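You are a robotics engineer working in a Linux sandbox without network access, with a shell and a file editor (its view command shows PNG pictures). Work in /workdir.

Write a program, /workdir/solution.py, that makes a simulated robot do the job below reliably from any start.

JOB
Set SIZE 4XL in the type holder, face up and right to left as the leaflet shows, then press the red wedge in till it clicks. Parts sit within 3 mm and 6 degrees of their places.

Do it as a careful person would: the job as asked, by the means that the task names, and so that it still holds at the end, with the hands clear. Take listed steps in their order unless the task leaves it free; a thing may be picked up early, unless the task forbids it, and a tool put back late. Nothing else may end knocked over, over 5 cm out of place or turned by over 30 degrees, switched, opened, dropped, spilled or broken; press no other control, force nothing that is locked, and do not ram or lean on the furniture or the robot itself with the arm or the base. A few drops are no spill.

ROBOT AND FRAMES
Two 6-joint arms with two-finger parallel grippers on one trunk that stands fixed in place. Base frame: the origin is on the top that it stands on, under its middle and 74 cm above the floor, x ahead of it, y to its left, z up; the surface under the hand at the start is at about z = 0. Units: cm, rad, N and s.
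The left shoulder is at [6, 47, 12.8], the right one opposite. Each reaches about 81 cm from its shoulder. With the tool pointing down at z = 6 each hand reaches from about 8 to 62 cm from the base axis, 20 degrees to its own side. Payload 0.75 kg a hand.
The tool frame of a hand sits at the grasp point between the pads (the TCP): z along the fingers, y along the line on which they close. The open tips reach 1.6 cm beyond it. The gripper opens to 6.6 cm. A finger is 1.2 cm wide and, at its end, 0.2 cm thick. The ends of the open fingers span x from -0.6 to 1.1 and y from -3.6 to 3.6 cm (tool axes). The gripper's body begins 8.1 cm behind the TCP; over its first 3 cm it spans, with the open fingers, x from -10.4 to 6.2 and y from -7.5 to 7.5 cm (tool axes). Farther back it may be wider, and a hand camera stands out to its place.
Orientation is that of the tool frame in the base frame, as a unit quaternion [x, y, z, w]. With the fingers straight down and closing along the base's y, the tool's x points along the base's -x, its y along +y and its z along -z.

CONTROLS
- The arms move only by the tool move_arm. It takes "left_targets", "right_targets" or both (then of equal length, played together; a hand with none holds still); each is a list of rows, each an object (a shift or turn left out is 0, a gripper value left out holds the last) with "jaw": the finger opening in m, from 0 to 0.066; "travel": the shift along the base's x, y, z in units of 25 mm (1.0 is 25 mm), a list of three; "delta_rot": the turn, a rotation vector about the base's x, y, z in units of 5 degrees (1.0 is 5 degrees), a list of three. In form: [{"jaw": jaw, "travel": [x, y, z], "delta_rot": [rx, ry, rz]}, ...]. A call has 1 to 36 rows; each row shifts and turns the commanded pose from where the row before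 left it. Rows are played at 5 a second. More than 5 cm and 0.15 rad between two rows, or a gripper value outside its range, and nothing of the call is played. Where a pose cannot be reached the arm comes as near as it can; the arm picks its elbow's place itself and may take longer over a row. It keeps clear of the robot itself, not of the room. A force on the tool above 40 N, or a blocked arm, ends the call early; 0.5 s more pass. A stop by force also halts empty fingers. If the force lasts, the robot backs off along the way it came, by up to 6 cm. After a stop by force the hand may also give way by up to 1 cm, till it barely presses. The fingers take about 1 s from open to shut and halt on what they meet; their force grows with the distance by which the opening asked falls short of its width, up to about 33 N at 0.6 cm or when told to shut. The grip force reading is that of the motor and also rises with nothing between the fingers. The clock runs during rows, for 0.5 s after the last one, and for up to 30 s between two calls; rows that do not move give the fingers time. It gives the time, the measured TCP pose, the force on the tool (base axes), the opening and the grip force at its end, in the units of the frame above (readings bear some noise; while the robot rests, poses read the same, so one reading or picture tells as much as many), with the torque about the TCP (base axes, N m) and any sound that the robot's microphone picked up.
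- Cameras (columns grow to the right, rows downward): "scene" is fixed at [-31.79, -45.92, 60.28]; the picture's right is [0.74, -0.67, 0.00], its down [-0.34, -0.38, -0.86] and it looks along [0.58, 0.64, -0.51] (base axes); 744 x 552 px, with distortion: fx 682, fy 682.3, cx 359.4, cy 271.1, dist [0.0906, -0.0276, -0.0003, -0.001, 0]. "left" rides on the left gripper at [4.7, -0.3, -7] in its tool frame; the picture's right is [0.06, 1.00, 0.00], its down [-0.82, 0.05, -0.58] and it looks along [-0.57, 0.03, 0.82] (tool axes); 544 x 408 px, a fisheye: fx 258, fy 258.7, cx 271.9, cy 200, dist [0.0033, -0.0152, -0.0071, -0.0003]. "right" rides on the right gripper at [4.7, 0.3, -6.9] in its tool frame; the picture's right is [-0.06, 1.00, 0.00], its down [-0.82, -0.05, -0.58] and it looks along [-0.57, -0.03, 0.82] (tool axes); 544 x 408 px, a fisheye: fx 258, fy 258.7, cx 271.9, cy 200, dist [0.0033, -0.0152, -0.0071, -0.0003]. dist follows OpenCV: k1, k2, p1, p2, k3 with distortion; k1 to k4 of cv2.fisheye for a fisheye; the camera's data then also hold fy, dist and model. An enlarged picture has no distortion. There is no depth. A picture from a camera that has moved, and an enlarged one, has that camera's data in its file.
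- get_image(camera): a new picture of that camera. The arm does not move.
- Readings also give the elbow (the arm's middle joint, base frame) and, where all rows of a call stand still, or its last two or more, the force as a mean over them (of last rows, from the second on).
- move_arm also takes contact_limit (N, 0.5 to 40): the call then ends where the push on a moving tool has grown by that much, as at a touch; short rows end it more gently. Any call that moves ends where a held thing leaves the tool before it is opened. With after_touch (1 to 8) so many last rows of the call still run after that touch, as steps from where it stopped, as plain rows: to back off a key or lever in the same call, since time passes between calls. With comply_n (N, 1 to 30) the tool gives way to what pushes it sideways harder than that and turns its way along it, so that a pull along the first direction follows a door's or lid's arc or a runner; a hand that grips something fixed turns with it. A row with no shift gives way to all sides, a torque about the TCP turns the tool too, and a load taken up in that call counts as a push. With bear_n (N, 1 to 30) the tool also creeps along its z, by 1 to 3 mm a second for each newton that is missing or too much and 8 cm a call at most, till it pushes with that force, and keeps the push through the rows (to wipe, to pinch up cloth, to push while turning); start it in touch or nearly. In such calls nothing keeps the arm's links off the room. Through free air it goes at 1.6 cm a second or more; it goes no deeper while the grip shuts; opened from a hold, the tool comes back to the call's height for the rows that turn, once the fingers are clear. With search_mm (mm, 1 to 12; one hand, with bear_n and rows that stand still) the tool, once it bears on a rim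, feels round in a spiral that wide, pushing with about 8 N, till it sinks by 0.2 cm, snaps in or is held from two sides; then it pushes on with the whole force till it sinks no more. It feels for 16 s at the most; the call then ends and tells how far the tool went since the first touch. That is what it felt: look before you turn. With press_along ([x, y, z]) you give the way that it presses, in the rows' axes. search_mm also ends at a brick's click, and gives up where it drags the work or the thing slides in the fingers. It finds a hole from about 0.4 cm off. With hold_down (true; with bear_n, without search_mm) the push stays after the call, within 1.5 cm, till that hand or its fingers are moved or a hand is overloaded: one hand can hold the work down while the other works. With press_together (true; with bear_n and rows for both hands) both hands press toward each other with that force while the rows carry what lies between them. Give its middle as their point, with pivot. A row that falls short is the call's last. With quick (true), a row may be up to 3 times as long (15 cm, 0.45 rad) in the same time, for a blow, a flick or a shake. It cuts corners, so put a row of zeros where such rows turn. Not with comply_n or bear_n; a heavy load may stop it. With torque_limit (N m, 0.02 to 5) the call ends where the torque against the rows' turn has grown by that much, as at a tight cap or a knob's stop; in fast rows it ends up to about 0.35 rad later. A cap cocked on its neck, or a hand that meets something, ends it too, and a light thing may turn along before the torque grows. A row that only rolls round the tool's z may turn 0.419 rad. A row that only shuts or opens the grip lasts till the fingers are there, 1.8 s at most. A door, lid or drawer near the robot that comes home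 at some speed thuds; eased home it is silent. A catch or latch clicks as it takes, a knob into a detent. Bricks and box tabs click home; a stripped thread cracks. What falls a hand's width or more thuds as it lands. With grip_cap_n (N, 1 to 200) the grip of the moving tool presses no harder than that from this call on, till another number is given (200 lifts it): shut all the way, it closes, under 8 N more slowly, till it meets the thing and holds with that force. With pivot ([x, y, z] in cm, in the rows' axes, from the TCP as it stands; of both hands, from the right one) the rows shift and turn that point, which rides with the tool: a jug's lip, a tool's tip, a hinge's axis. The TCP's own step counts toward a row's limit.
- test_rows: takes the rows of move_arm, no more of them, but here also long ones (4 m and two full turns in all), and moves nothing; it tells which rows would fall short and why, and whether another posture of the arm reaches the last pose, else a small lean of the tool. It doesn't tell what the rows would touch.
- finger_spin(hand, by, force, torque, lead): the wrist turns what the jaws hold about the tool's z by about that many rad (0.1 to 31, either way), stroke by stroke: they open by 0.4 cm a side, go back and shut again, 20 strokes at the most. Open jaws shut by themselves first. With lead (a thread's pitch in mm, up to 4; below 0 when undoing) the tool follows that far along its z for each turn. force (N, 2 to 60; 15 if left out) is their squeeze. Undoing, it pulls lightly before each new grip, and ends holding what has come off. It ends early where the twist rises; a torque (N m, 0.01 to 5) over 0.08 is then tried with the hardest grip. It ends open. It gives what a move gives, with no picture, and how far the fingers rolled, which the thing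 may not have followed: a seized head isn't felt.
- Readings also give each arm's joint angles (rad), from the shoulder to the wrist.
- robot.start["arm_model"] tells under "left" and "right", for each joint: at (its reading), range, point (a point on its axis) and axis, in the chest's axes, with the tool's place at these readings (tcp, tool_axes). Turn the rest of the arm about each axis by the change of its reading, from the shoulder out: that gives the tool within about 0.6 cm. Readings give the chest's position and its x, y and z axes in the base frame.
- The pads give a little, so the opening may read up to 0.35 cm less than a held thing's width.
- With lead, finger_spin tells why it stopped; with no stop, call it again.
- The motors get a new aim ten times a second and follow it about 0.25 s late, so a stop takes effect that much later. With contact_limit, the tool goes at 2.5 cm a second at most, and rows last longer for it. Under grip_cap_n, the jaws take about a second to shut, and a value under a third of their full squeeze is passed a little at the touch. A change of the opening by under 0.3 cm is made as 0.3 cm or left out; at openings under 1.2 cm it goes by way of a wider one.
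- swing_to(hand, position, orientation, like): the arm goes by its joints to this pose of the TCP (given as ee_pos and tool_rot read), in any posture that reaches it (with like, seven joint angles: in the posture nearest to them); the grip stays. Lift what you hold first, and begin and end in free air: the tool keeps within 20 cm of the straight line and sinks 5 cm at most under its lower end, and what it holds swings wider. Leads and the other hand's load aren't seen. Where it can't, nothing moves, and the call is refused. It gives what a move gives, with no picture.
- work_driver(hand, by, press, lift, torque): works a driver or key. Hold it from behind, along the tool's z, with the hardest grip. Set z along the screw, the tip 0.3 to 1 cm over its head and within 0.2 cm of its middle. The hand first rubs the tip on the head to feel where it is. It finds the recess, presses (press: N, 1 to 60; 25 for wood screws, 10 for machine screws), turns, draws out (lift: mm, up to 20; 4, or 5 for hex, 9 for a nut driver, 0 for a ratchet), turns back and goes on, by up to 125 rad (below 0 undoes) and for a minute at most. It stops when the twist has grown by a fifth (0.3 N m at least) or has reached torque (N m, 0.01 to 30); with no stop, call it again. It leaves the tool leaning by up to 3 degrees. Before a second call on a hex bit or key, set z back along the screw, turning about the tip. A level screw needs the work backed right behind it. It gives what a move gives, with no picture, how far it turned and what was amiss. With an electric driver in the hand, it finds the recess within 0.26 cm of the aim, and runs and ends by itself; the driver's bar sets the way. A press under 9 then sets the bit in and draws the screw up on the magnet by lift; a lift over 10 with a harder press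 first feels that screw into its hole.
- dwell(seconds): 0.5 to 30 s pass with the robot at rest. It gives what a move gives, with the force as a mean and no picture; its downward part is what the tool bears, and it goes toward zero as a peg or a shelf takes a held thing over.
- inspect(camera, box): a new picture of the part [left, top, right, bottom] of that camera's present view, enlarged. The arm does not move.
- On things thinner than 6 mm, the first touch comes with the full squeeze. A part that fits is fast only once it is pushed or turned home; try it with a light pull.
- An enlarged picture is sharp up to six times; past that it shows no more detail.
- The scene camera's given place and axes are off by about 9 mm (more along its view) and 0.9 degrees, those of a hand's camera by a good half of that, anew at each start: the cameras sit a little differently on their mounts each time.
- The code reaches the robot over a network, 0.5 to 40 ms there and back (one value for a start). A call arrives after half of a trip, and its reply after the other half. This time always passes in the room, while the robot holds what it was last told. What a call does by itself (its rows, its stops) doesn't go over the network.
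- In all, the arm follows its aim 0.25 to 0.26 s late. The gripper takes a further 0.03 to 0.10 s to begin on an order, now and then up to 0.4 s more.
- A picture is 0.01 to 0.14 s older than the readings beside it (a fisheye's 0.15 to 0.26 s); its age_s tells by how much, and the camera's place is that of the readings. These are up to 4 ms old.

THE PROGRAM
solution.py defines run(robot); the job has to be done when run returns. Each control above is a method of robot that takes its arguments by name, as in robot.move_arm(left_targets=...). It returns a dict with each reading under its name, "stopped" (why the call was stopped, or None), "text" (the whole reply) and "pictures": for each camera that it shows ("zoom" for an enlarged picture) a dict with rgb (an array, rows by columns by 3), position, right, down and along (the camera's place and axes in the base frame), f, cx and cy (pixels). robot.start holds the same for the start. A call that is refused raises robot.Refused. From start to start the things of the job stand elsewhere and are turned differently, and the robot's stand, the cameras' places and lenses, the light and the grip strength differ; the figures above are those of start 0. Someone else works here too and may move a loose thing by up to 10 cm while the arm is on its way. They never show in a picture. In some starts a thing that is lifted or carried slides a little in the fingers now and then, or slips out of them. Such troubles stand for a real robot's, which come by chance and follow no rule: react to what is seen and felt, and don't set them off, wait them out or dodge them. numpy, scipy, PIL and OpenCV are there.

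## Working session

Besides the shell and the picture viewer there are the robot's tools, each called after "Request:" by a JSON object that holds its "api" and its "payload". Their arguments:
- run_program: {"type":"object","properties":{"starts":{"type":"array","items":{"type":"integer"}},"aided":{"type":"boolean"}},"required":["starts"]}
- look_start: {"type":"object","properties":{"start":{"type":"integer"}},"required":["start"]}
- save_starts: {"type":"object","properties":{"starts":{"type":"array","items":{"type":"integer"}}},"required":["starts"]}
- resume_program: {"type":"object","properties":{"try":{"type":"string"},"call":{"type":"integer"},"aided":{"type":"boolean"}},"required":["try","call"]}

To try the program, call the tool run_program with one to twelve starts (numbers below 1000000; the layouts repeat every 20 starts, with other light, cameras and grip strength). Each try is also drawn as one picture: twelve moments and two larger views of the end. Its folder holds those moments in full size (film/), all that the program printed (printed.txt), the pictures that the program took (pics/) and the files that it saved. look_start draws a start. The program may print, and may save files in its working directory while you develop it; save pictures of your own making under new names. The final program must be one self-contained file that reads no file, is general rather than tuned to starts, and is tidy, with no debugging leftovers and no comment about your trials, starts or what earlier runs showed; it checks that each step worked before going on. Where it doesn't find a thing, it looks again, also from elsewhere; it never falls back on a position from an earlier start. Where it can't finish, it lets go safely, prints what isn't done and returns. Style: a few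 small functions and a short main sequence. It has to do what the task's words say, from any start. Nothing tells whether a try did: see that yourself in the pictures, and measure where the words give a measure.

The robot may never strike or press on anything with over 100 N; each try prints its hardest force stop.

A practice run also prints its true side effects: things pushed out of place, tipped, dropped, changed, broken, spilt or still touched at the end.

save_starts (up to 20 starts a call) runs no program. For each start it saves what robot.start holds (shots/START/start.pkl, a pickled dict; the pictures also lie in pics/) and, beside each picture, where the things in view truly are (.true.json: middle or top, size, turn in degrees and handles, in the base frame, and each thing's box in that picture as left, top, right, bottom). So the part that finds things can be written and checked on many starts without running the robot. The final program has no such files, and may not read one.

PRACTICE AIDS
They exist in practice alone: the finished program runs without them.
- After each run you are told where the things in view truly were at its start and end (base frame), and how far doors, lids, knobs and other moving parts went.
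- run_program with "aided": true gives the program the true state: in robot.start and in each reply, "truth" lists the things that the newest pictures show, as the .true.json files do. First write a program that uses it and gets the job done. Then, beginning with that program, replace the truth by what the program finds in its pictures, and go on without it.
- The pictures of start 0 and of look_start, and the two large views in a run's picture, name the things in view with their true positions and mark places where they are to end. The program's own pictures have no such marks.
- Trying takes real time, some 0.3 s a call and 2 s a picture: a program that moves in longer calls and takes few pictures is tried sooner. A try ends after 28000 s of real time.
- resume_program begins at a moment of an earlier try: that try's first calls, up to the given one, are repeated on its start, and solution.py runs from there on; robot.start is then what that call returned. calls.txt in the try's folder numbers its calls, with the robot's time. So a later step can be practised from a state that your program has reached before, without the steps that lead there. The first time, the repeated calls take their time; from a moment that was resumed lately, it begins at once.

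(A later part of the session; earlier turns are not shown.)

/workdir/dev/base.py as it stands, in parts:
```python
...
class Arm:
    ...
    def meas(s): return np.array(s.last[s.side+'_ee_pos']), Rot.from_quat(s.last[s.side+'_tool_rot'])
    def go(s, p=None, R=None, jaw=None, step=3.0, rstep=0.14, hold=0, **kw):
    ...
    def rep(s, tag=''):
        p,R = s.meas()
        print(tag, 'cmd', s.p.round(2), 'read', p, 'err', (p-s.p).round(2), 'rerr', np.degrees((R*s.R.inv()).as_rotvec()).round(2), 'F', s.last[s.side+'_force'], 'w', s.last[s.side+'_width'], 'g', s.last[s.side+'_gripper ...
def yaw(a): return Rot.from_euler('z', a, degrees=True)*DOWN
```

View /workdir/runs/003_start0/film.png

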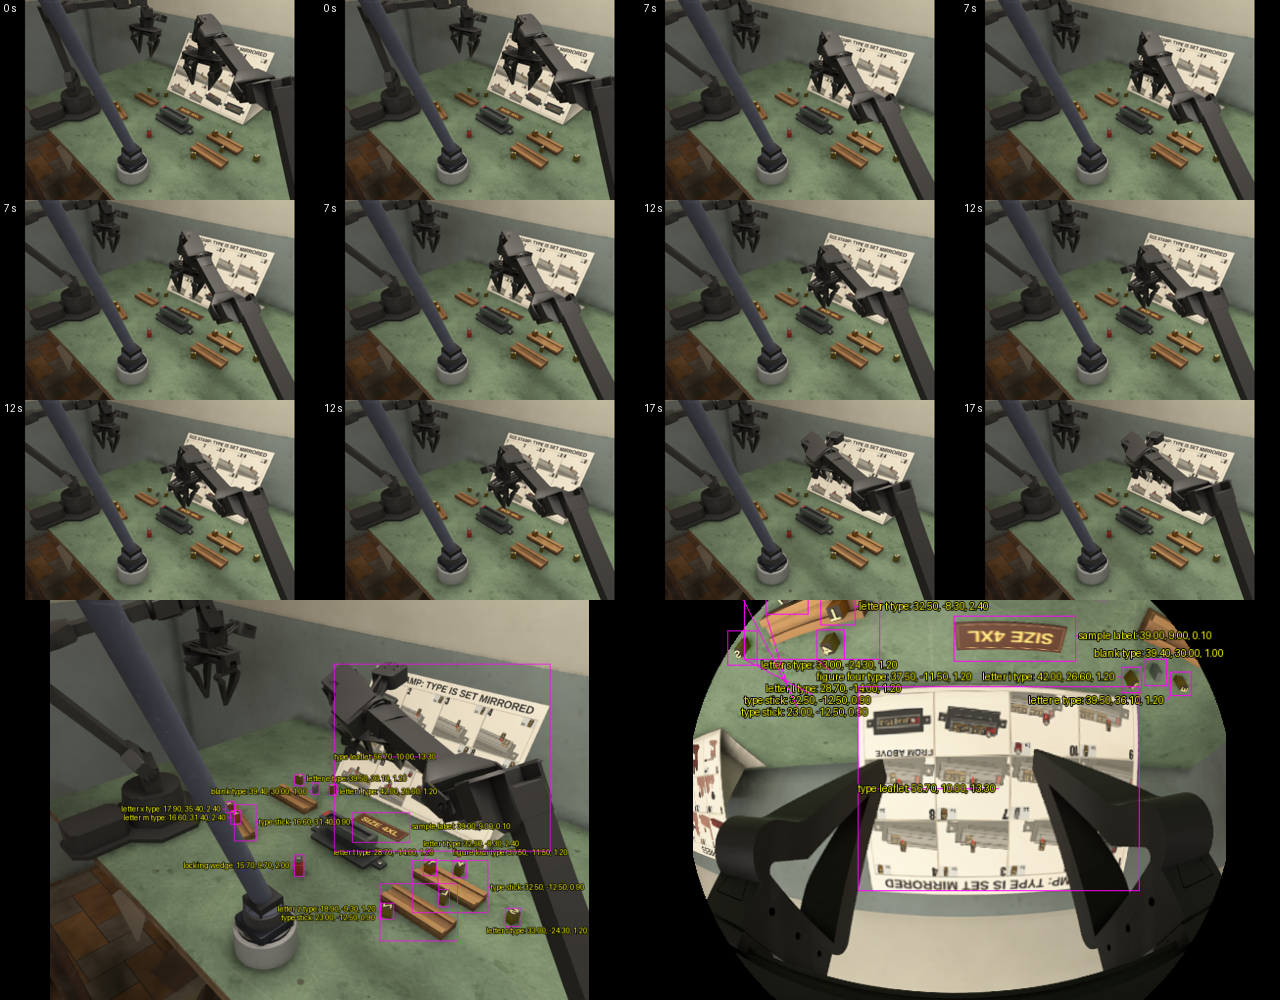

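```bash
cd /workdir; cat > dev/mont.py <<'E'
import sys,cv2,numpy as np
out=sys.argv[1]; cols=int(sys.argv[2]); fs=sys.argv[3:]
ims=[cv2.imread(f) for f in fs]
h=max(i.shape[0] for i in ims); w=max(i.shape[1] for i in ims)
t=[]
for f,i in zip(fs,ims):
    c=np.zeros((h,w,3),np.uint8); c[:i.shape[0],:i.shape[1]]=i
    cv2.putText(c,f.split('/')[-1][:-4],(3,14),0,0.5,(0,255,255),1); t.append(c)
while len(t)%cols: t.append(t[0]*0)
cv2.imwrite(out,np.vstack([np.hstack(t[k:k+cols]) for k in range(0,len(t),cols)]))
E
cd runs/003_start0/pics; python3 ../../../dev/mont.py ../../../dev/a.png 2 00[3-6]_zoom.png;  python3 ../../../dev/mont.py ../../../dev/b.png 3 009_right.png 010_zoom.png 012_right.png 013_zoom.png 016_zoom.png 018_zoom.png; cat 010_zoom.json 016_zoom.json
```

```text
{"position": [23.92, 3.66, 24.52], "right": [0.0642, 0.9979, 0.0042], "down": [0.8152, -0.0549, 0.5765], "along": [0.5756, -0.0336, -0.8171], "f": 511.6, "cx": 262.4, "cy": 505.6, "age_s": 0.21}{"position": [28.25, -1.02, 19.32], "right": [-0.9976, 0.0606, 0.0335], "down": [0.069, 0.8306, 0.5525], "along": [0.0057, 0.5535, -0.8328], "f": 926.5, "cx": 279.6, "cy": 391.9, "age_s": 0.233}
```

View /workdir/dev/a.png

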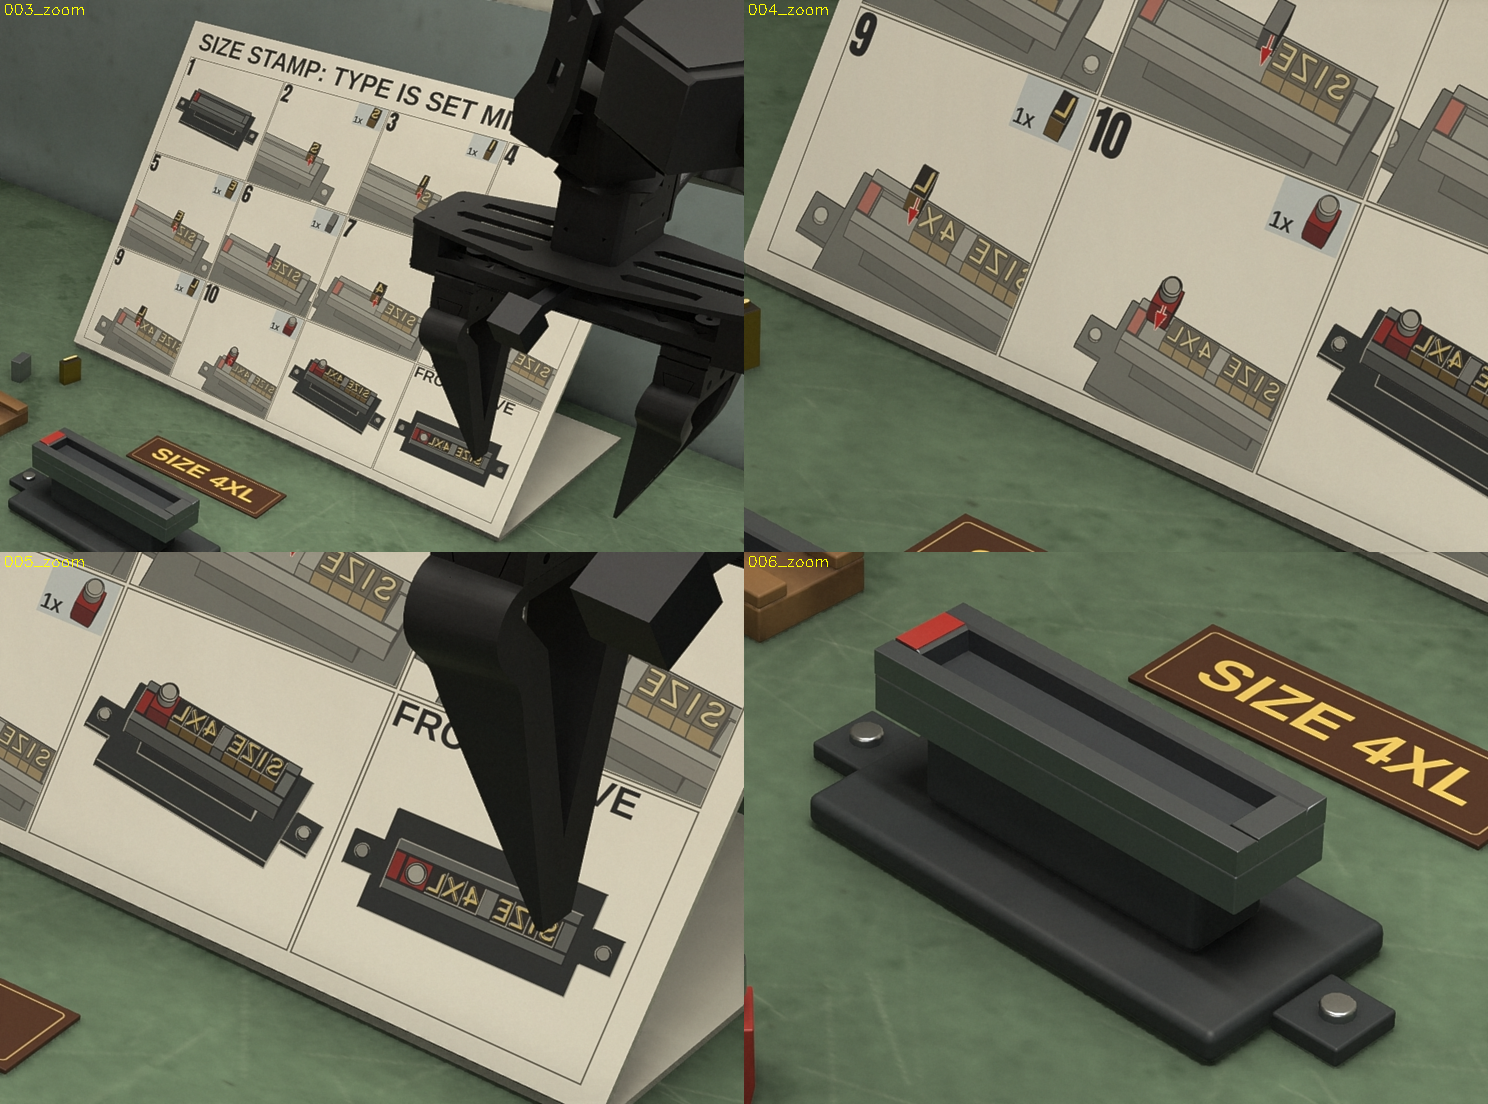

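View /workdir/dev/b.png

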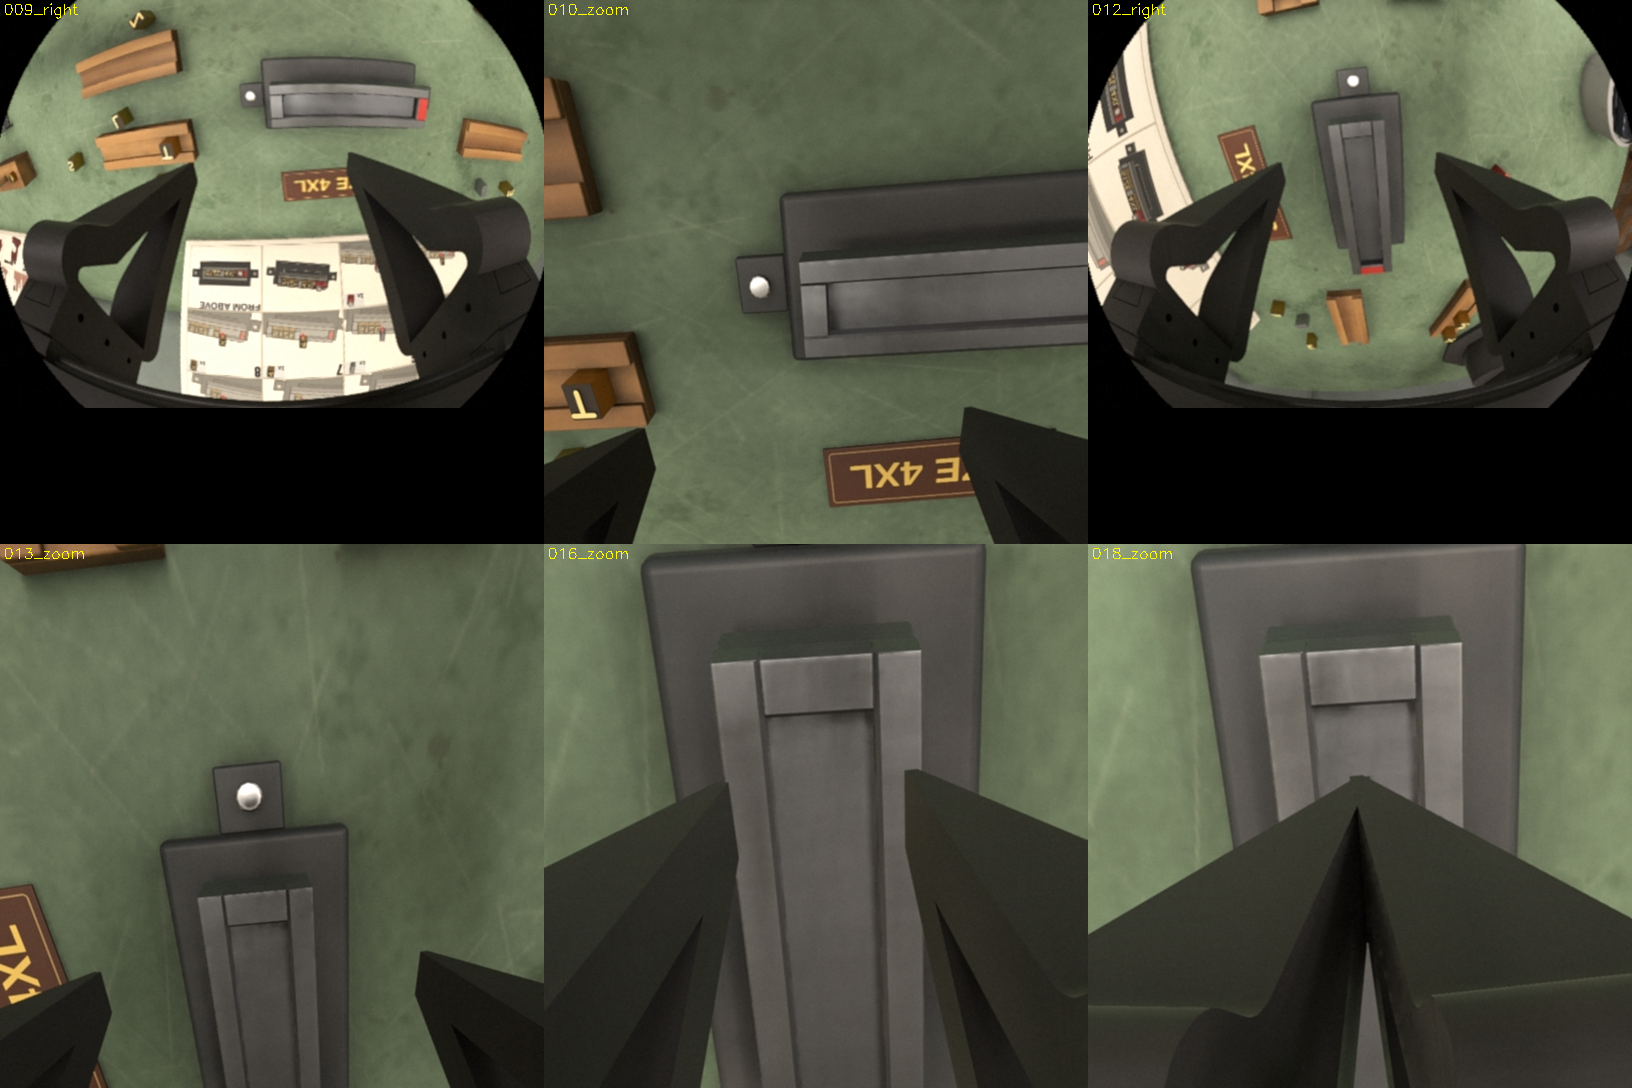

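```bash
cd /workdir; cat >> dev/base.py <<'E'
LOG=[]
def cam_pose(arm):
    p,R = arm.meas(); s = 1 if arm.side=='left' else -1
    M = np.array([[0.06*s,1,0],[-0.82,0.05*s,-0.58],[-0.57,0.03*s,0.82]]).T
    U,_,V=np.linalg.svd(M); M=U@V
    return p+R.apply([4.7,-0.3*s,-7]), R.as_matrix()@M
def fish(v):
    v=np.atleast_2d(v); r=np.hypot(v[:,0],v[:,1]); th=np.arctan2(r,v[:,2])
    return np.c_[272+258*th*v[:,0]/r, 200+258*th*v[:,1]/r]
def zoom_at(arm, P, rad, tag=''):
    c,M = cam_pose(arm); v=(np.array(P)-c)@M; u=fish(v)[0]; h=258*rad/np.linalg.norm(v)
    box=[int(max(0,u[0]-h)),int(max(0,u[1]-h)),int(min(544,u[0]+h)),int(min(408,u[1]+h))]
    return zoom(arm, box, tag)
def zoom(arm, box, tag=''):
    z = arm.robot.inspect(camera=arm.side, box=box)['pictures']['zoom']
    LOG.append(dict(tag=tag, side=arm.side, pic=z, box=box, read={k:v for k,v in arm.last.items() if k.startswith(arm.side)}, cmd=(arm.p.copy(), arm.R.as_quat())))
    return z
def save(name='log.pkl'): pickle.dump(LOG, open(name,'wb'))
E
cat dev/base.py > solution.py; cat >> solution.py <<'E'
def run(robot):
    L, R = Arm(robot,'left'), Arm(robot,'right')
    T = {t['name']:t for t in robot.start['truth']}
    for A in (R, L):
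        for w in (6.6, 4.0, 2.4):
            A.go(jaw=w, hold=5); A.rep()
            zoom(A, [180,70,370,260] if w>5 else [205,95,335,225], f'fing{w}')
        A.go(jaw=6.6)
    for A, names in ((R,['letter s type','figure four type','letter l type','letter z type','letter t type']),(L,['letter e type','blank type','letter i type','letter x type','locking wedge'])):
        for n in names:
            t=T[n]; c=np.array(t['centre']); y=(t['yaw']+90)%180-90
            A.go([c[0],c[1],12], yaw(y))
            A.go([c[0],c[1],t['foot_top_z'][1]+4], yaw(y), hold=2); A.rep(n)
            zoom_at(A, c, 2.8, n)
            A.go([c[0],c[1],12], yaw(y))
        A.go([25,30 if A is L else -25,20], yaw(0))
    for y,P in ((0,[31,9,16]),(-45,[30,9,14]),(-90,[30,9,12]),(-90,[30,5,12]),(-90,[30,13,12]),(-135,[30,9,14])):
        L.go(P, yaw(y), hold=2); L.rep('holder')
        zoom_at(L,[30,9,3],9,'holder')
    save()
E
```

```text
(no output)
```

Request:
{"api": "run_program", "payload": {"starts": [0], "aided": true}}

```text
start 0: the program ran to its end; ended at 83 s after 68 calls; force stops 0; side effects: none; picture: runs/004_start0/film.png
truly, at the start (base frame, cm): letter s type middle [33.0, -24.3, 1.2], turned -104.0 degrees; letter i type middle [42.0, 26.6, 1.2], turned -101.0 degrees; letter z type middle [18.9, -9.3, 1.2], turned 29.0 degrees; letter e type middle [39.5, 36.1, 1.2], turned 9.0 degrees; blank type middle [39.4, 30.0, 1.0], turned 103.0 degrees; figure four type middle [37.5, -11.5, 1.2], turned 95.0 degrees; letter x type middle [17.9, 35.4, 2.4], turned -108.0 degrees; letter l type middle [28.7, -14.0, 1.2], turned -75.0 degrees; locking wedge middle [15.7, 9.7, 2.0], turned -42.0 degrees; letter t type middle [32.5, -8.3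, 2.4], turned -90.0 degrees; type stick middle [32.5, -12.5, 0.9], turned -90.0 degrees; type stick middle [23.0, -12.5, 0.9], turned -90.0 degrees; type stick middle [32.5, 30.5, 0.9], turned -90.0 degrees; sample label middle [39.0, 9.0, 0.1], turned -87.0 degrees; letter m type middle [16.6, 31.4, 2.4], turned -108.0 degrees; type stick middle [16.6, 31.4, 0.9], turned -108.0 degrees
truly, at the end (base frame, cm): letter s type middle [33.0, -24.3, 1.2], turned -104.0 degrees; letter i type middle [42.0, 26.6, 1.2], turned -101.0 degrees; letter z type middle [18.9, -9.3, 1.2], turned 29.0 degrees; letter e type middle [39.5, 36.1, 1.2], turned 9.0 degrees; blank type middle [39.4, 30.0, 1.0], turned 103.0 degrees; figure four type middle [37.5, -11.5, 1.2], turned 95.0 degrees; letter x type middle [17.9, 35.4, 2.4], turned -108.0 degrees; letter l type middle [28.7, -14.0, 1.2], turned -75.0 degrees; locking wedge middle [15.7, 9.7, 2.0], turned -42.0 degrees; sample label middle [39.0, 9.0, 0.1], turned -87.0 degrees; letter t type middle [32.5, -8.3, 2.4], turned -90.0 degrees; lower die middle [32.0, -40.3, 3.7], turned -90.0 degrees; type stick middle [23.0, -12.5, 0.9], turned -90.0 degrees; type stick middle [32.5, -12.5, 0.9], turned -90.0 degrees; press ram middle [32.0, -44.8, 5.8], turned -90.0 degrees; type stick middle [32.5, 30.5, 0.9], turned -90.0 degrees
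.88] err [ 0.01 -0.01  0.  ] rerr [-0.    0.   -0.11] F [1.2, -0.4, 0.2] w 2.39 g 0.1 t 12.7 None
letter s type cmd [ 33.  -24.3   6.3] read [ 32.84 -24.56   7.22] err [-0.16 -0.26  0.92] rerr [ 0.62  1.07 -0.13] F [0.6, 0.5, 1.3] w 6.59 g 0.1 t 17.6 None
figure four type cmd [ 37.5 -11.5   6.3] read [ 37.36 -11.73   7.06] err [-0.14 -0.23  0.76] rerr [-0.53 -0.92 -0.06] F [0.5, 0.9, 2.0] w 6.59 g 0.0 t 24.6 None
letter l type cmd [ 28.7 -14.    6.3] read [ 28.49 -14.08   7.05] err [-0.21 -0.08  0.75] rerr [-0.7  -0.91 -0.3 ] F [-0.1, 0.5, 2.0] w 6.59 g 0.0 t 28.2 None
letter z type cmd [18.9 -9.3  6.3] read [18.79 -9.52  7.1 ] err [-0.11 -0.22  0.8 ] rerr [ 0.95  0.01 -0.04] F [-0.6, 0.3, 0.4] w 6.59 g 0.1 t 33.5 None
letter t type cmd [32.5 -8.3  7.5] read [32.33 -8.36  8.19] err [-0.17 -0.06  0.69] rerr [-0.97 -0.49  0.49] F [1.0, 1.4, 2.0] w 6.59 g 0.1 t 39.3 None
letter e type cmd [39.5 36.1  6.3] read [39.38 36.13  6.37] err [-0.12  0.03  0.07] rerr [-0.32 -0.37 -0.17] F [0.3, 0.2, 2.5] w 6.59 g 0.2 t 46.4 None
blank type cmd [39.4 30.   6. ] read [39.29 30.22  6.28] err [-0.11  0.22  0.28] rerr [-0.49  0.68 -0.09] F [1.5, -0.2, 2.4] w 6.59 g 0.0 t 51.3 None
letter i type cmd [42.  26.6  6.3] read [41.96 26.76  6.56] err [-0.04  0.16  0.26] rerr [ 0.63 -0.22 -0.45] F [-0.8, -0.9, 2.0] w 6.59 g 0.0 t 58.0 None
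letter x type cmd [17.9 35.4  7.5] read [17.78 35.49  7.93] err [-0.12  0.09  0.43] rerr [ 0.4  -0.56 -0.14] F [-0.2, -0.9, 1.8] w 6.59 g 0.0 t 62.6 None
locking wedge cmd [15.7  9.7  8.1] read [15.67  9.96  8.37] err [-0.03  0.26  0.27] rerr [-0.58  0.1   0.06] F [0.4, -0.6, 1.9] w 6.59 g 0.0 t 68.5 None
holder cmd [31.  9. 16.] read [30.77  9.49 15.66] err [-0.23  0.49 -0.34] rerr [ 0.34 -0.11 -0.23] F [-2.9, 5.3, -1.4] w 6.59 g 0.0 t 74.1 None
holder cmd [30.  9. 14.] read [30.01  9.34 13.73] err [ 0.01  0.34 -0.27] rerr [-0.08  0.41  0.44] F [2.3, -2.2, 1.5] w 6.59 g 0.0 t 76.2 None
holder cmd [30.  9. 12.] read [29.8   9.23 12.18] err [-0.2   0.23  0.18] rerr [-0.08  0.89 -0.16] F [-1.0, 1.0, 1.5] w 6.59 g 0.1 t 78.3 None
holder cmd [30.  5. 12.] read [29.68  5.44 11.82] err [-0.32  0.44 -0.18] rerr [ 0.32  1.13 -0.16] F [-2.8, 5.3, -1.9] w 6.59 g 0.1 t 79.6 None
holder cmd [30. 13. 12.] read [29.86 13.28 11.31] err [-0.14  0.28 -0.69] rerr [ 0.89  1.54 -0.  ] F [4.0, -5.2, 0.3] w 6.59 g 0.0 t 81.2 None
holder cmd [30.  9. 14.] read [29.83  9.51 13.87] err [-0.17  0.51 -0.13] rerr [0.88 1.48 0.07] F [0.3, 0.3, 0.9] w 6.59 g 0.1 t 83.3 None
```

```bash
cd /workdir; ls runs/004_start0; cd runs/004_start0/pics; f=($(ls *zoom.png)); echo ${f[@]}; python3 ../../../dev/mont.py ../../../dev/a.png 3 ${f[@]:0:6}; python3 ../../../dev/mont.py ../../../dev/b.png 4 ${f[@]:6:10}; python3 ../../../dev/mont.py ../../../dev/c.png 3 ${f[@]:16:6}
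```

```text
calls.txt
film
film.png
log.pkl
pics
printed.txt
solution.py
002_zoom.png 004_zoom.png 007_zoom.png 010_zoom.png 012_zoom.png 015_zoom.png 019_zoom.png 025_zoom.png 029_zoom.png 034_zoom.png 039_zoom.png 045_zoom.png 050_zoom.png 055_zoom.png 060_zoom.png 065_zoom.png 070_zoom.png 072_zoom.png 074_zoom.png 077_zoom.png 079_zoom.png 081_zoom.png
```

View /workdir/dev/a.png

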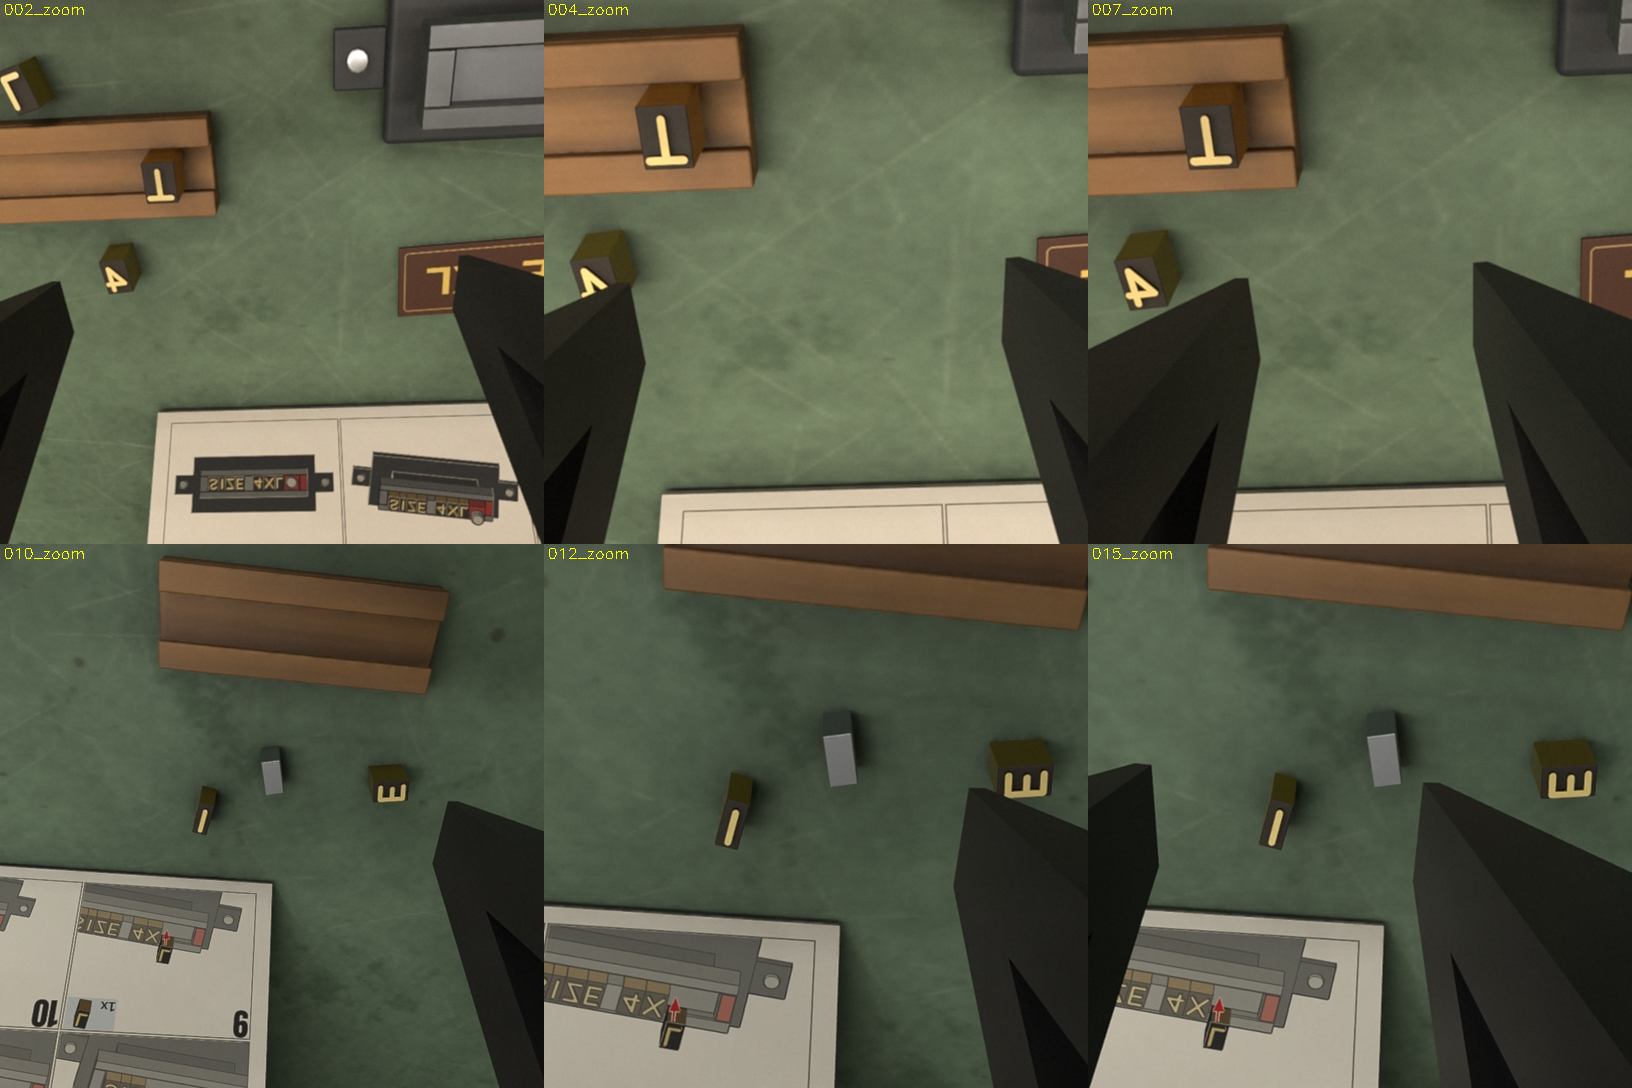

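View /workdir/dev/b.png

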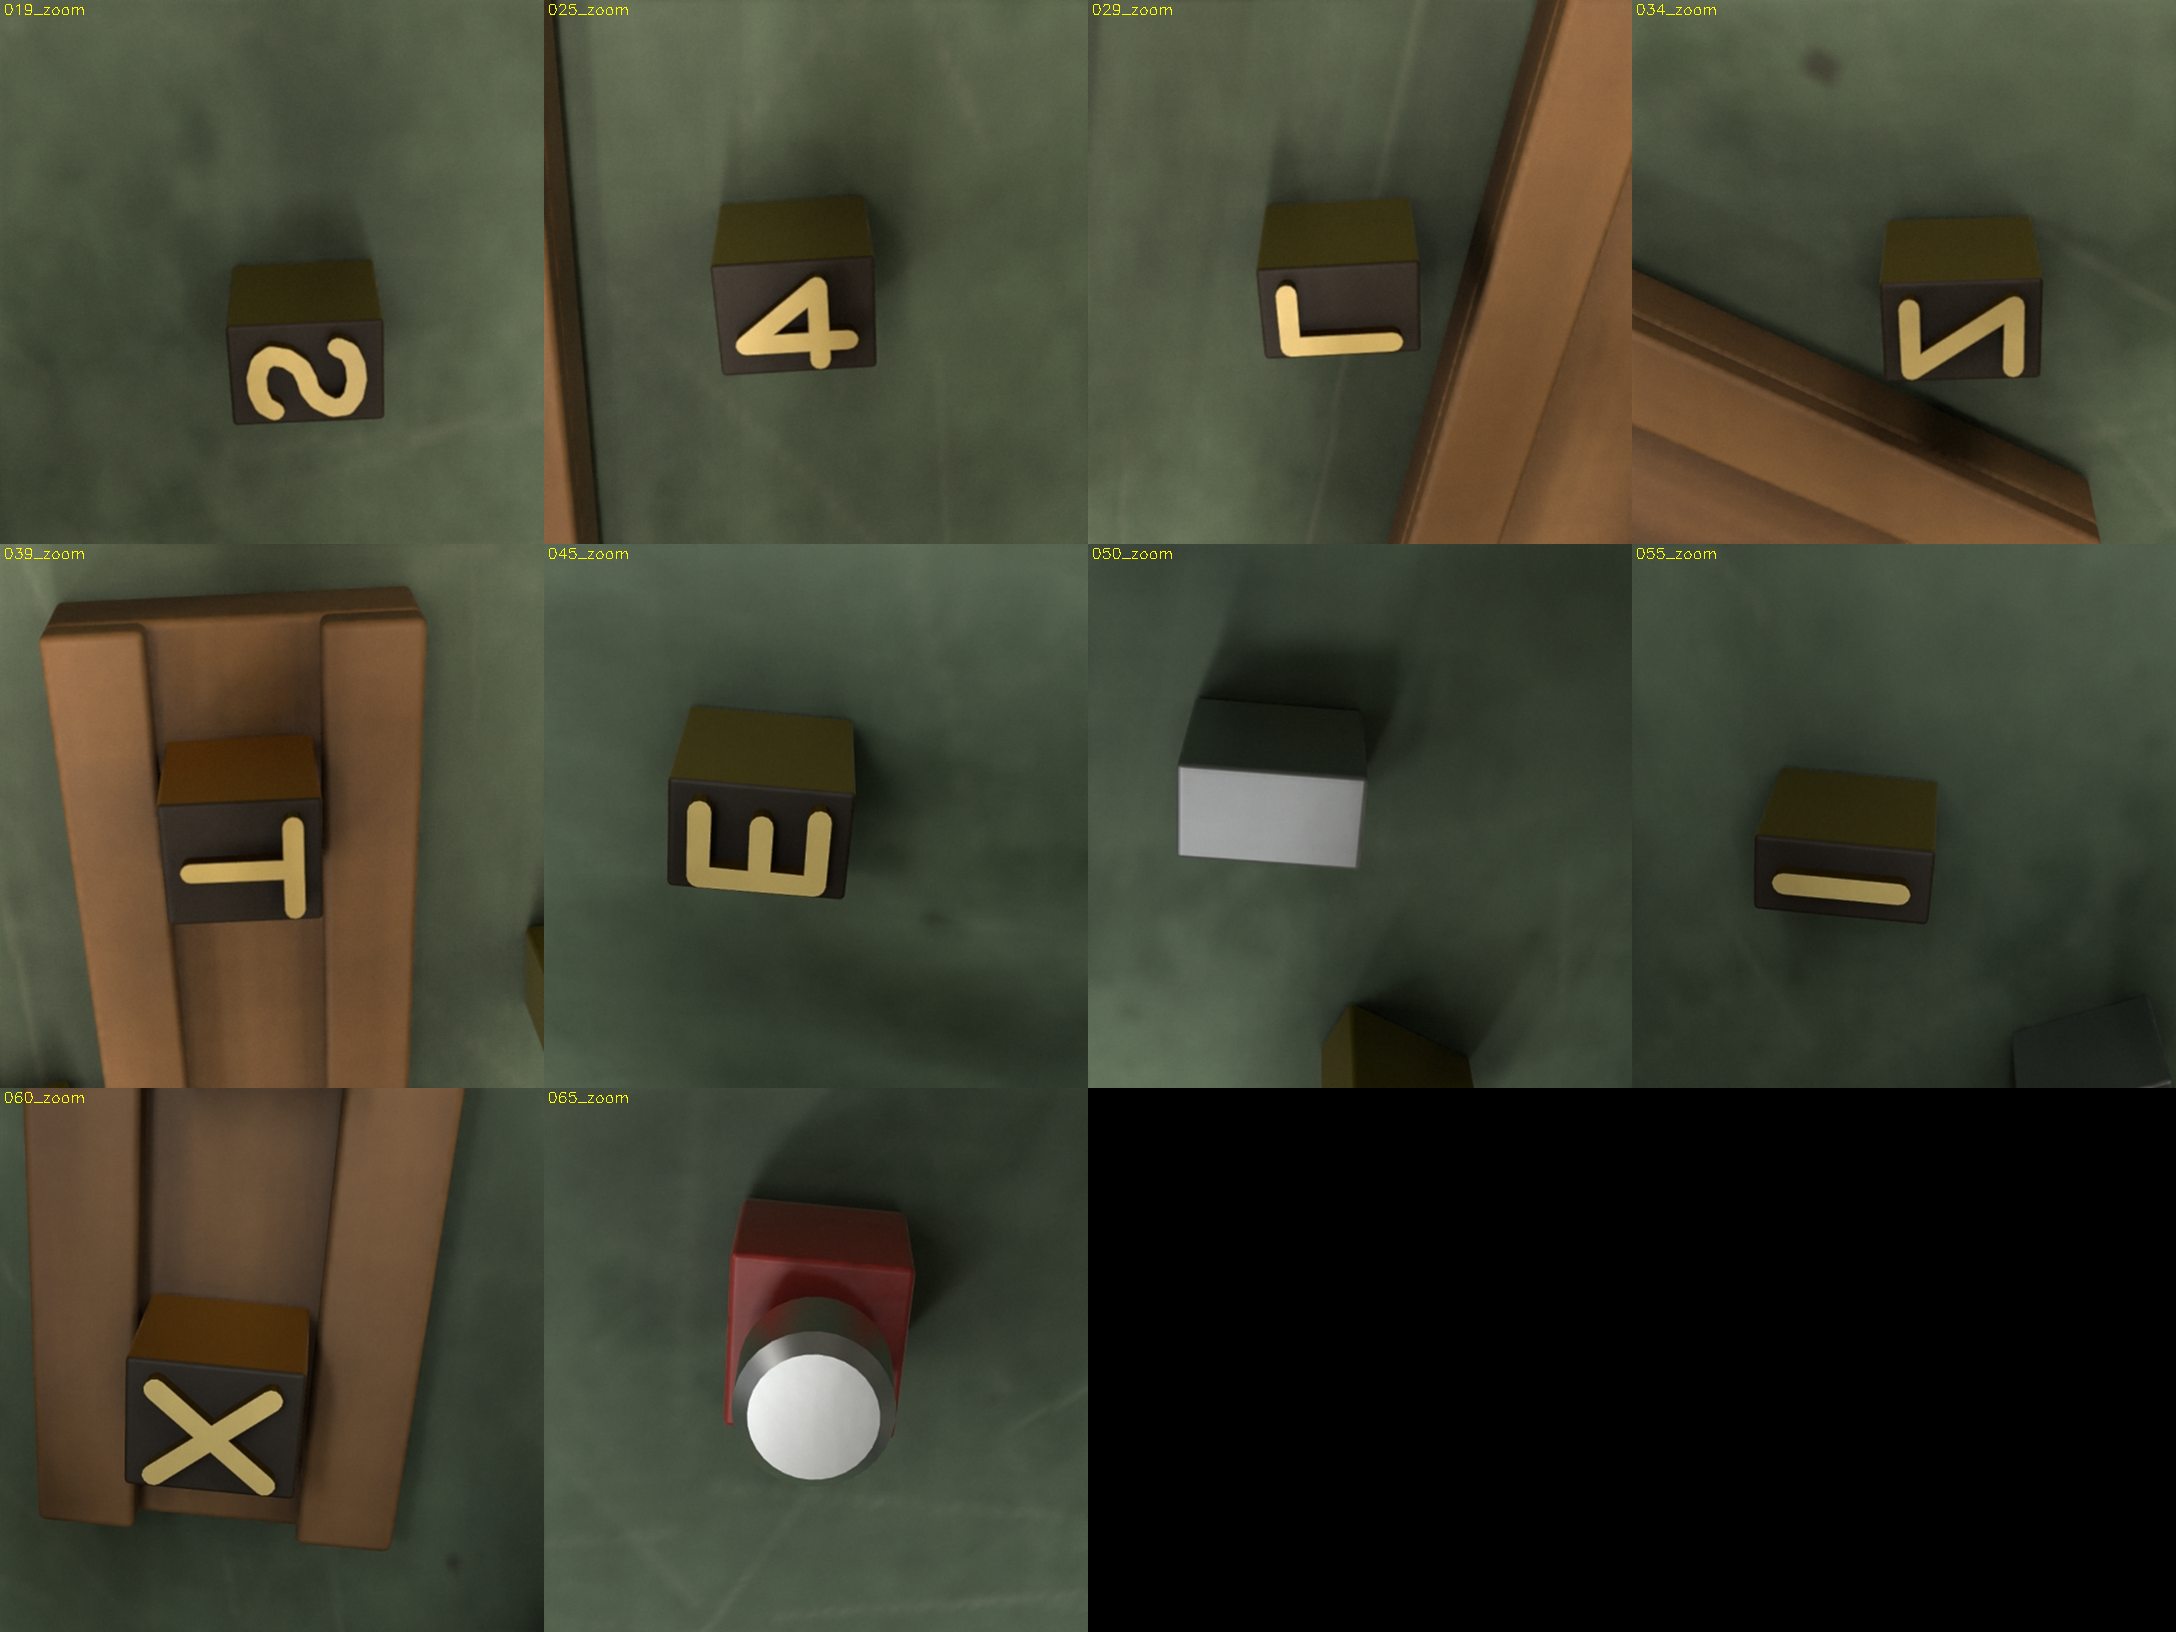

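View /workdir/dev/c.png

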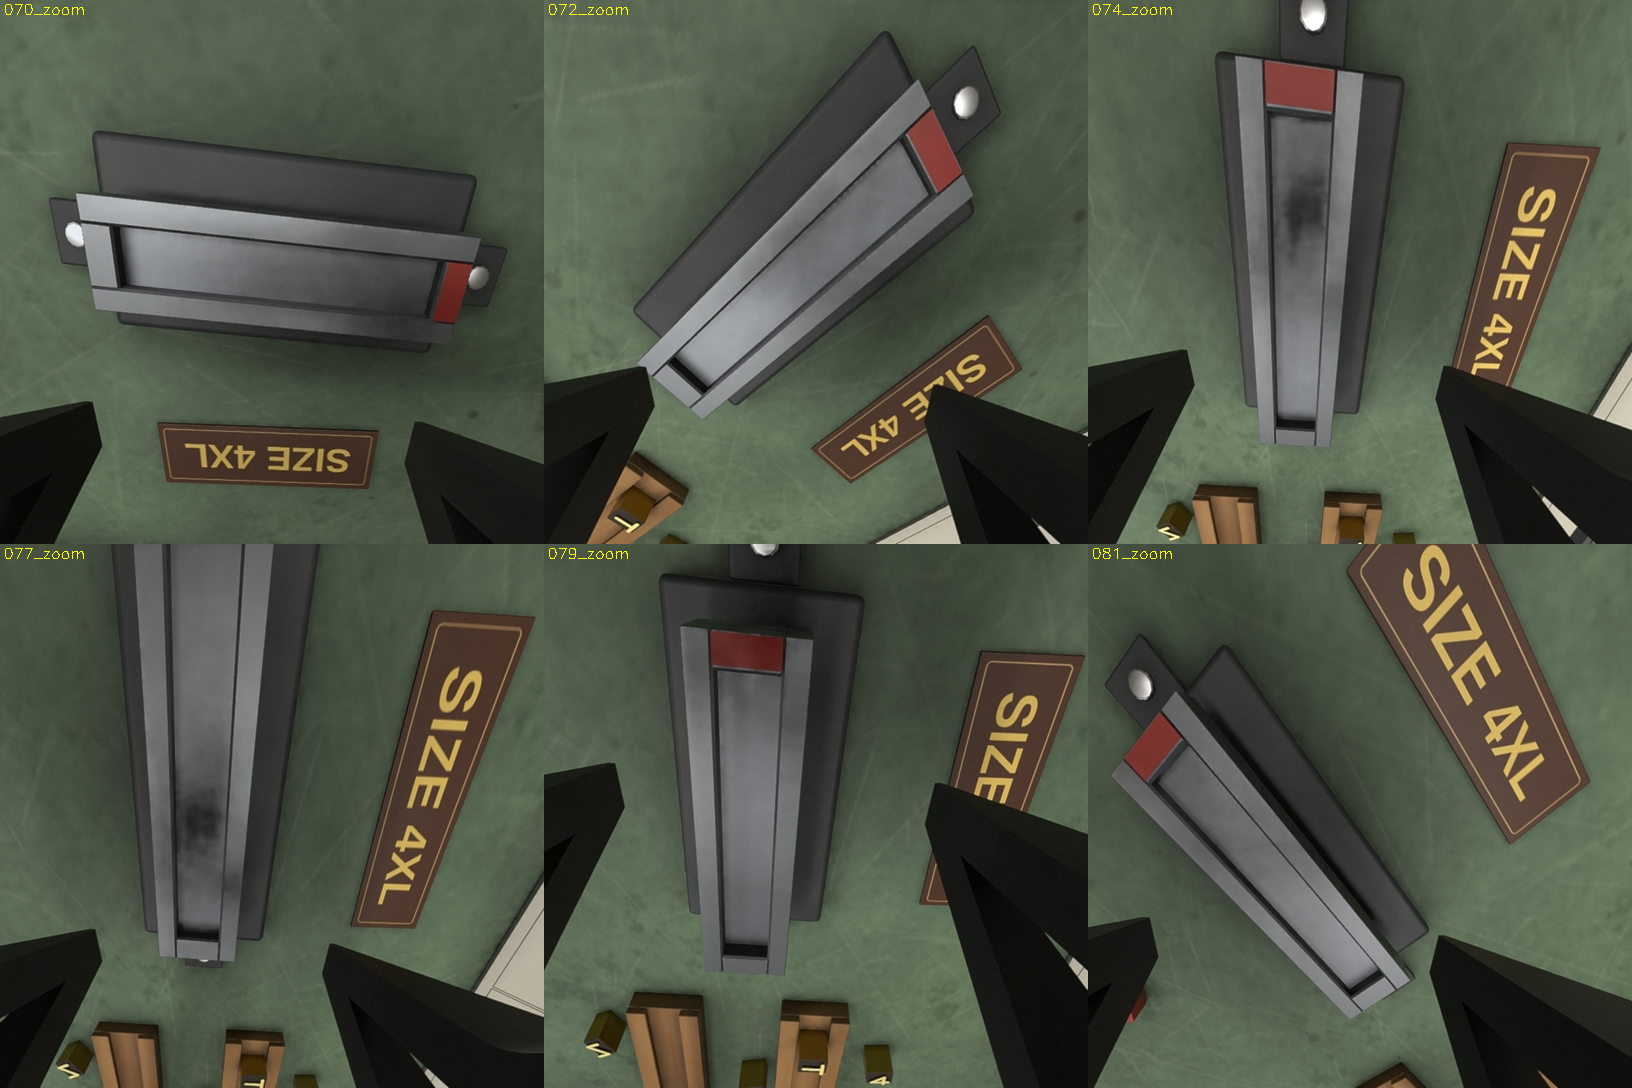

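```bash
cd /workdir; cat > dev/ba1.py <<'E'
import numpy as np, json, cv2
from scipy.optimize import least_squares
from scipy.spatial.transform import Rotation as Rot
def cam(f):
    d=json.load(open(f+'.json')); M=np.array([d['right'],d['down'],d['along']]).T
    return dict(c=np.array(d['position']),M=Rot.from_matrix(M).as_matrix(),f=d['f'],cx=d['cx'],cy=d['cy'])
r='runs/004_start0/pics/'
# names: r=rim top, b=base top, l=label, s=slot top ; signs (x,y)
V={r+'070_zoom':{'r--':(77,194),'r-+':(480,238),'r++':(452,343),'r+-':(95,309),'s--':(112,225),'s-+':(446,261),'s++':(433,320),'s+-':(118,286),'b--':(94,131),'b-+':(476,175),'b++':(429,351),'b+-':(118,322),'l--':(158,423),'l-+':(378,431),'l++':(369,489),'l+-':(167,481),'k0-':(74,235),'k0+':(478,277)},
r+'072_zoom':{'r-+':(375,80),'r++':(429,196),'r+-':(158,418),'r--':(95,365),'b-+':(341,31),'b--':(90,310),'b+-':(191,405),'b++':(430,208),'l-+':(445,316),'l++':(477,369),'l+-':(306,482),'l--':(268,449),'k0+':(422,102)},
r+'074_zoom':{'r-+':(147,57),'r++':(275,74),'r+-':(243,447),'r--':(172,443),'b-+':(128,52),'b++':(316,77),'b+-':(272,413),'b--':(158,407),'l-+':(419,143),'l++':(512,148),'k0+':(225,16)},
r+'081_zoom':{'r++':(88,147),'r-+':(23,229),'r--':(266,474),'r+-':(326,433),'b++':(138,101),'b+-':(341,388),'l-+':(259,25),'l--':(422,299),'l+-':(502,238),'k0+':(52,141)},
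'runs/003_start0/pics/006_zoom':{'r-+':(131,96),'r++':(219,51),'r+-':(583,250),'r--':(493,300),'u-+':(132,154),'u+-':(579,306),'u--':(490,360),'l-+':(385,126),'l++':(469,73),'k0+':(123,180),'k0-':(594,452),'b--':(468,483),'b-+':(68,246),'b+-':(638,378),'s+-':(532,244),'s++':(222,73),'s-+':(173,100),'f++':(223,99)}}
names=['hx','hy','hyaw','rx','ry','rz','sx','sy','bx','by','bz','ky','kz','uz','fz']
x0=[30,9,0,1.8,6.6,5,1,5.6,3.2,7,1,8,1,3.5,4]
def pt(n,p):
    sx={'-':-1,'+':1,'0':0}[n[1]]; sy={'-':-1,'+':1}[n[2]]
    if n[0]=='l': return np.array([39,9,0.2])+Rot.from_euler('z',3,degrees=True).apply([2*sx,6.25*sy,0])
    q={'r':(p['rx'],p['ry'],p['rz']),'u':(p['rx'],p['ry'],p['uz']),'s':(p['sx'],p['sy'],p['rz']),'f':(p['sx'],p['sy'],p['fz']),'b':(p['bx'],p['by'],p['bz']),'k':(0,p['ky'],p['kz'])}[n[0]]
    return np.array([p['hx'],p['hy'],0])+Rot.from_euler('z',p['hyaw'],degrees=True).apply([q[0]*sx,q[1]*sy,q[2]])
C={k:cam(k) for k in V}
def res(x):
    p=dict(zip(names,x)); out=[]
    for i,k in enumerate(V):
        d=x[len(names)+6*i:][:6]; c=C[k]; M=Rot.from_rotvec(d[3:]).as_matrix()@c['M']
        for n,u in V[k].items():
            v=(pt(n,p)-c['c']-d[:3])@M; out+=[c['f']*v[0]/v[2]+c['cx']-u[0],c['f']*v[1]/v[2]+c['cy']-u[1]]
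        out+=list(d[:3]/2)+list(d[3:]/0.1)
    return np.array(out)
s=least_squares(res,np.r_[x0,np.zeros(6*len(V))],loss='soft_l1')
print(dict(zip(names,s.x.round(3).tolist()))); print(np.abs(s.fun).mean(),np.abs(s.fun).max())
for i,k in enumerate(V):
    d=s.x[len(names)+6*i:][:6]; print(k,d[:3].round(2),np.degrees(d[3:]).round(2))
E
python3 dev/ba1.py
```

```text
{'hx': 28.448, 'hy': 8.962, 'hyaw': 0.18, 'rx': 1.708, 'ry': 6.615, 'rz': 5.391, 'sx': 0.933, 'sy': 5.687, 'bx': 3.394, 'by': 7.459, 'bz': 0.823, 'ky': 8.743, 'kz': 0.849, 'uz': 3.519, 'fz': 4.585}
0.7766016119219382 4.574385634668829
runs/004_start0/pics/070_zoom [-0.16 -0.19 -0.54] [-0.27 -1.67  2.27]
runs/004_start0/pics/072_zoom [ 0.04 -0.35 -0.55] [-0.86 -2.11  2.25]
runs/004_start0/pics/074_zoom [-0.   -0.83 -0.47] [-1.04 -2.17  2.23]
runs/004_start0/pics/081_zoom [-0.55 -1.15 -0.39] [-1.16 -2.53  2.11]
runs/003_start0/pics/006_zoom [-1.84 -1.86  0.89] [ 0.49  0.37 -0.63]
```

```bash
cd /workdir; cat dev/base.py > solution.py; cat >> solution.py <<'E'
def note(A,tag):
    LOG.append(dict(tag=tag, side=A.side, pic=None, read={k:v for k,v in A.last.items() if k.startswith(A.side)}, cmd=(A.p.copy(), A.R.as_quat())))
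def run(robot):
    L, R = Arm(robot,'left'), Arm(robot,'right')
    R.go([22,-30,22], yaw(0))
    H=np.array([28.5,9,4.])
    L.go([28.5,9,14], yaw(-90)); L.go([28.5,8,11],hold=3)
    for ax in range(3):
        for k,s in enumerate([1]*6+[-1]*12+[1]*6):
            d=np.zeros(3); d[ax]=0.12*s
            L.go(L.p+d,hold=1)
            if k%2: zoom(L,[172,0,372,200],f'step{ax}')
            else: note(L,f'step{ax}')
    for k in range(3):
        robot.dwell(seconds=2); L.last=robot.dwell(seconds=1); note(L,'dwell')
    # details of the ends
    L.go([28.5,11,9.5],hold=2); zoom_at(L,[28.5,14.7,5.2],2.2,'end')
    L.go([28.5,7,9.5],hold=2); zoom_at(L,[28.5,3.3,5.2],2.2,'end')
    L.go([28.5,14,12],yaw(0)); L.go([26,14,9.5],hold=2); zoom_at(L,[28.5,14.7,5.2],2.2,'end')
    L.go([28.5,14,12],yaw(90)); L.go([28.5,13,9.5],hold=2); zoom_at(L,[28.5,14.7,5.2],2.2,'end')
    rng=np.random.default_rng(0)
    L.go([28.5,14,16])
    for y,P in ((90,[28.5,10,13]),(90,[28.5,7,12]),(45,[31,12,15]),(0,[32,10,15]),(0,[32,24,20]),(-45,[27,22,20]),(-90,[28,32,20]),(-90,[14,30,20]),(-60,[14,20,20]),(-20,[16,10,20]),(-90,[40,26,22]),(-135,[36,16,20]),(-180,[28,10,16]),(-90,[28,8,16])):
        L.go(P,yaw(y),hold=2); zoom_at(L,H,9,'wide')
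    L.go([22,35,22],yaw(0))
    for y,P in ((0,[30,0,16]),(45,[28,2,13]),(90,[28.5,4,11]),(90,[28,-10,20]),(60,[16,-10,20]),(0,[18,4,18]),(90,[38,-12,20]),(135,[32,-2,16]),(180,[26,2,14])):
        R.go(P,yaw(y),hold=2); zoom_at(R,H,9,'wide')
    save()
E
```

```text
(no output)
```

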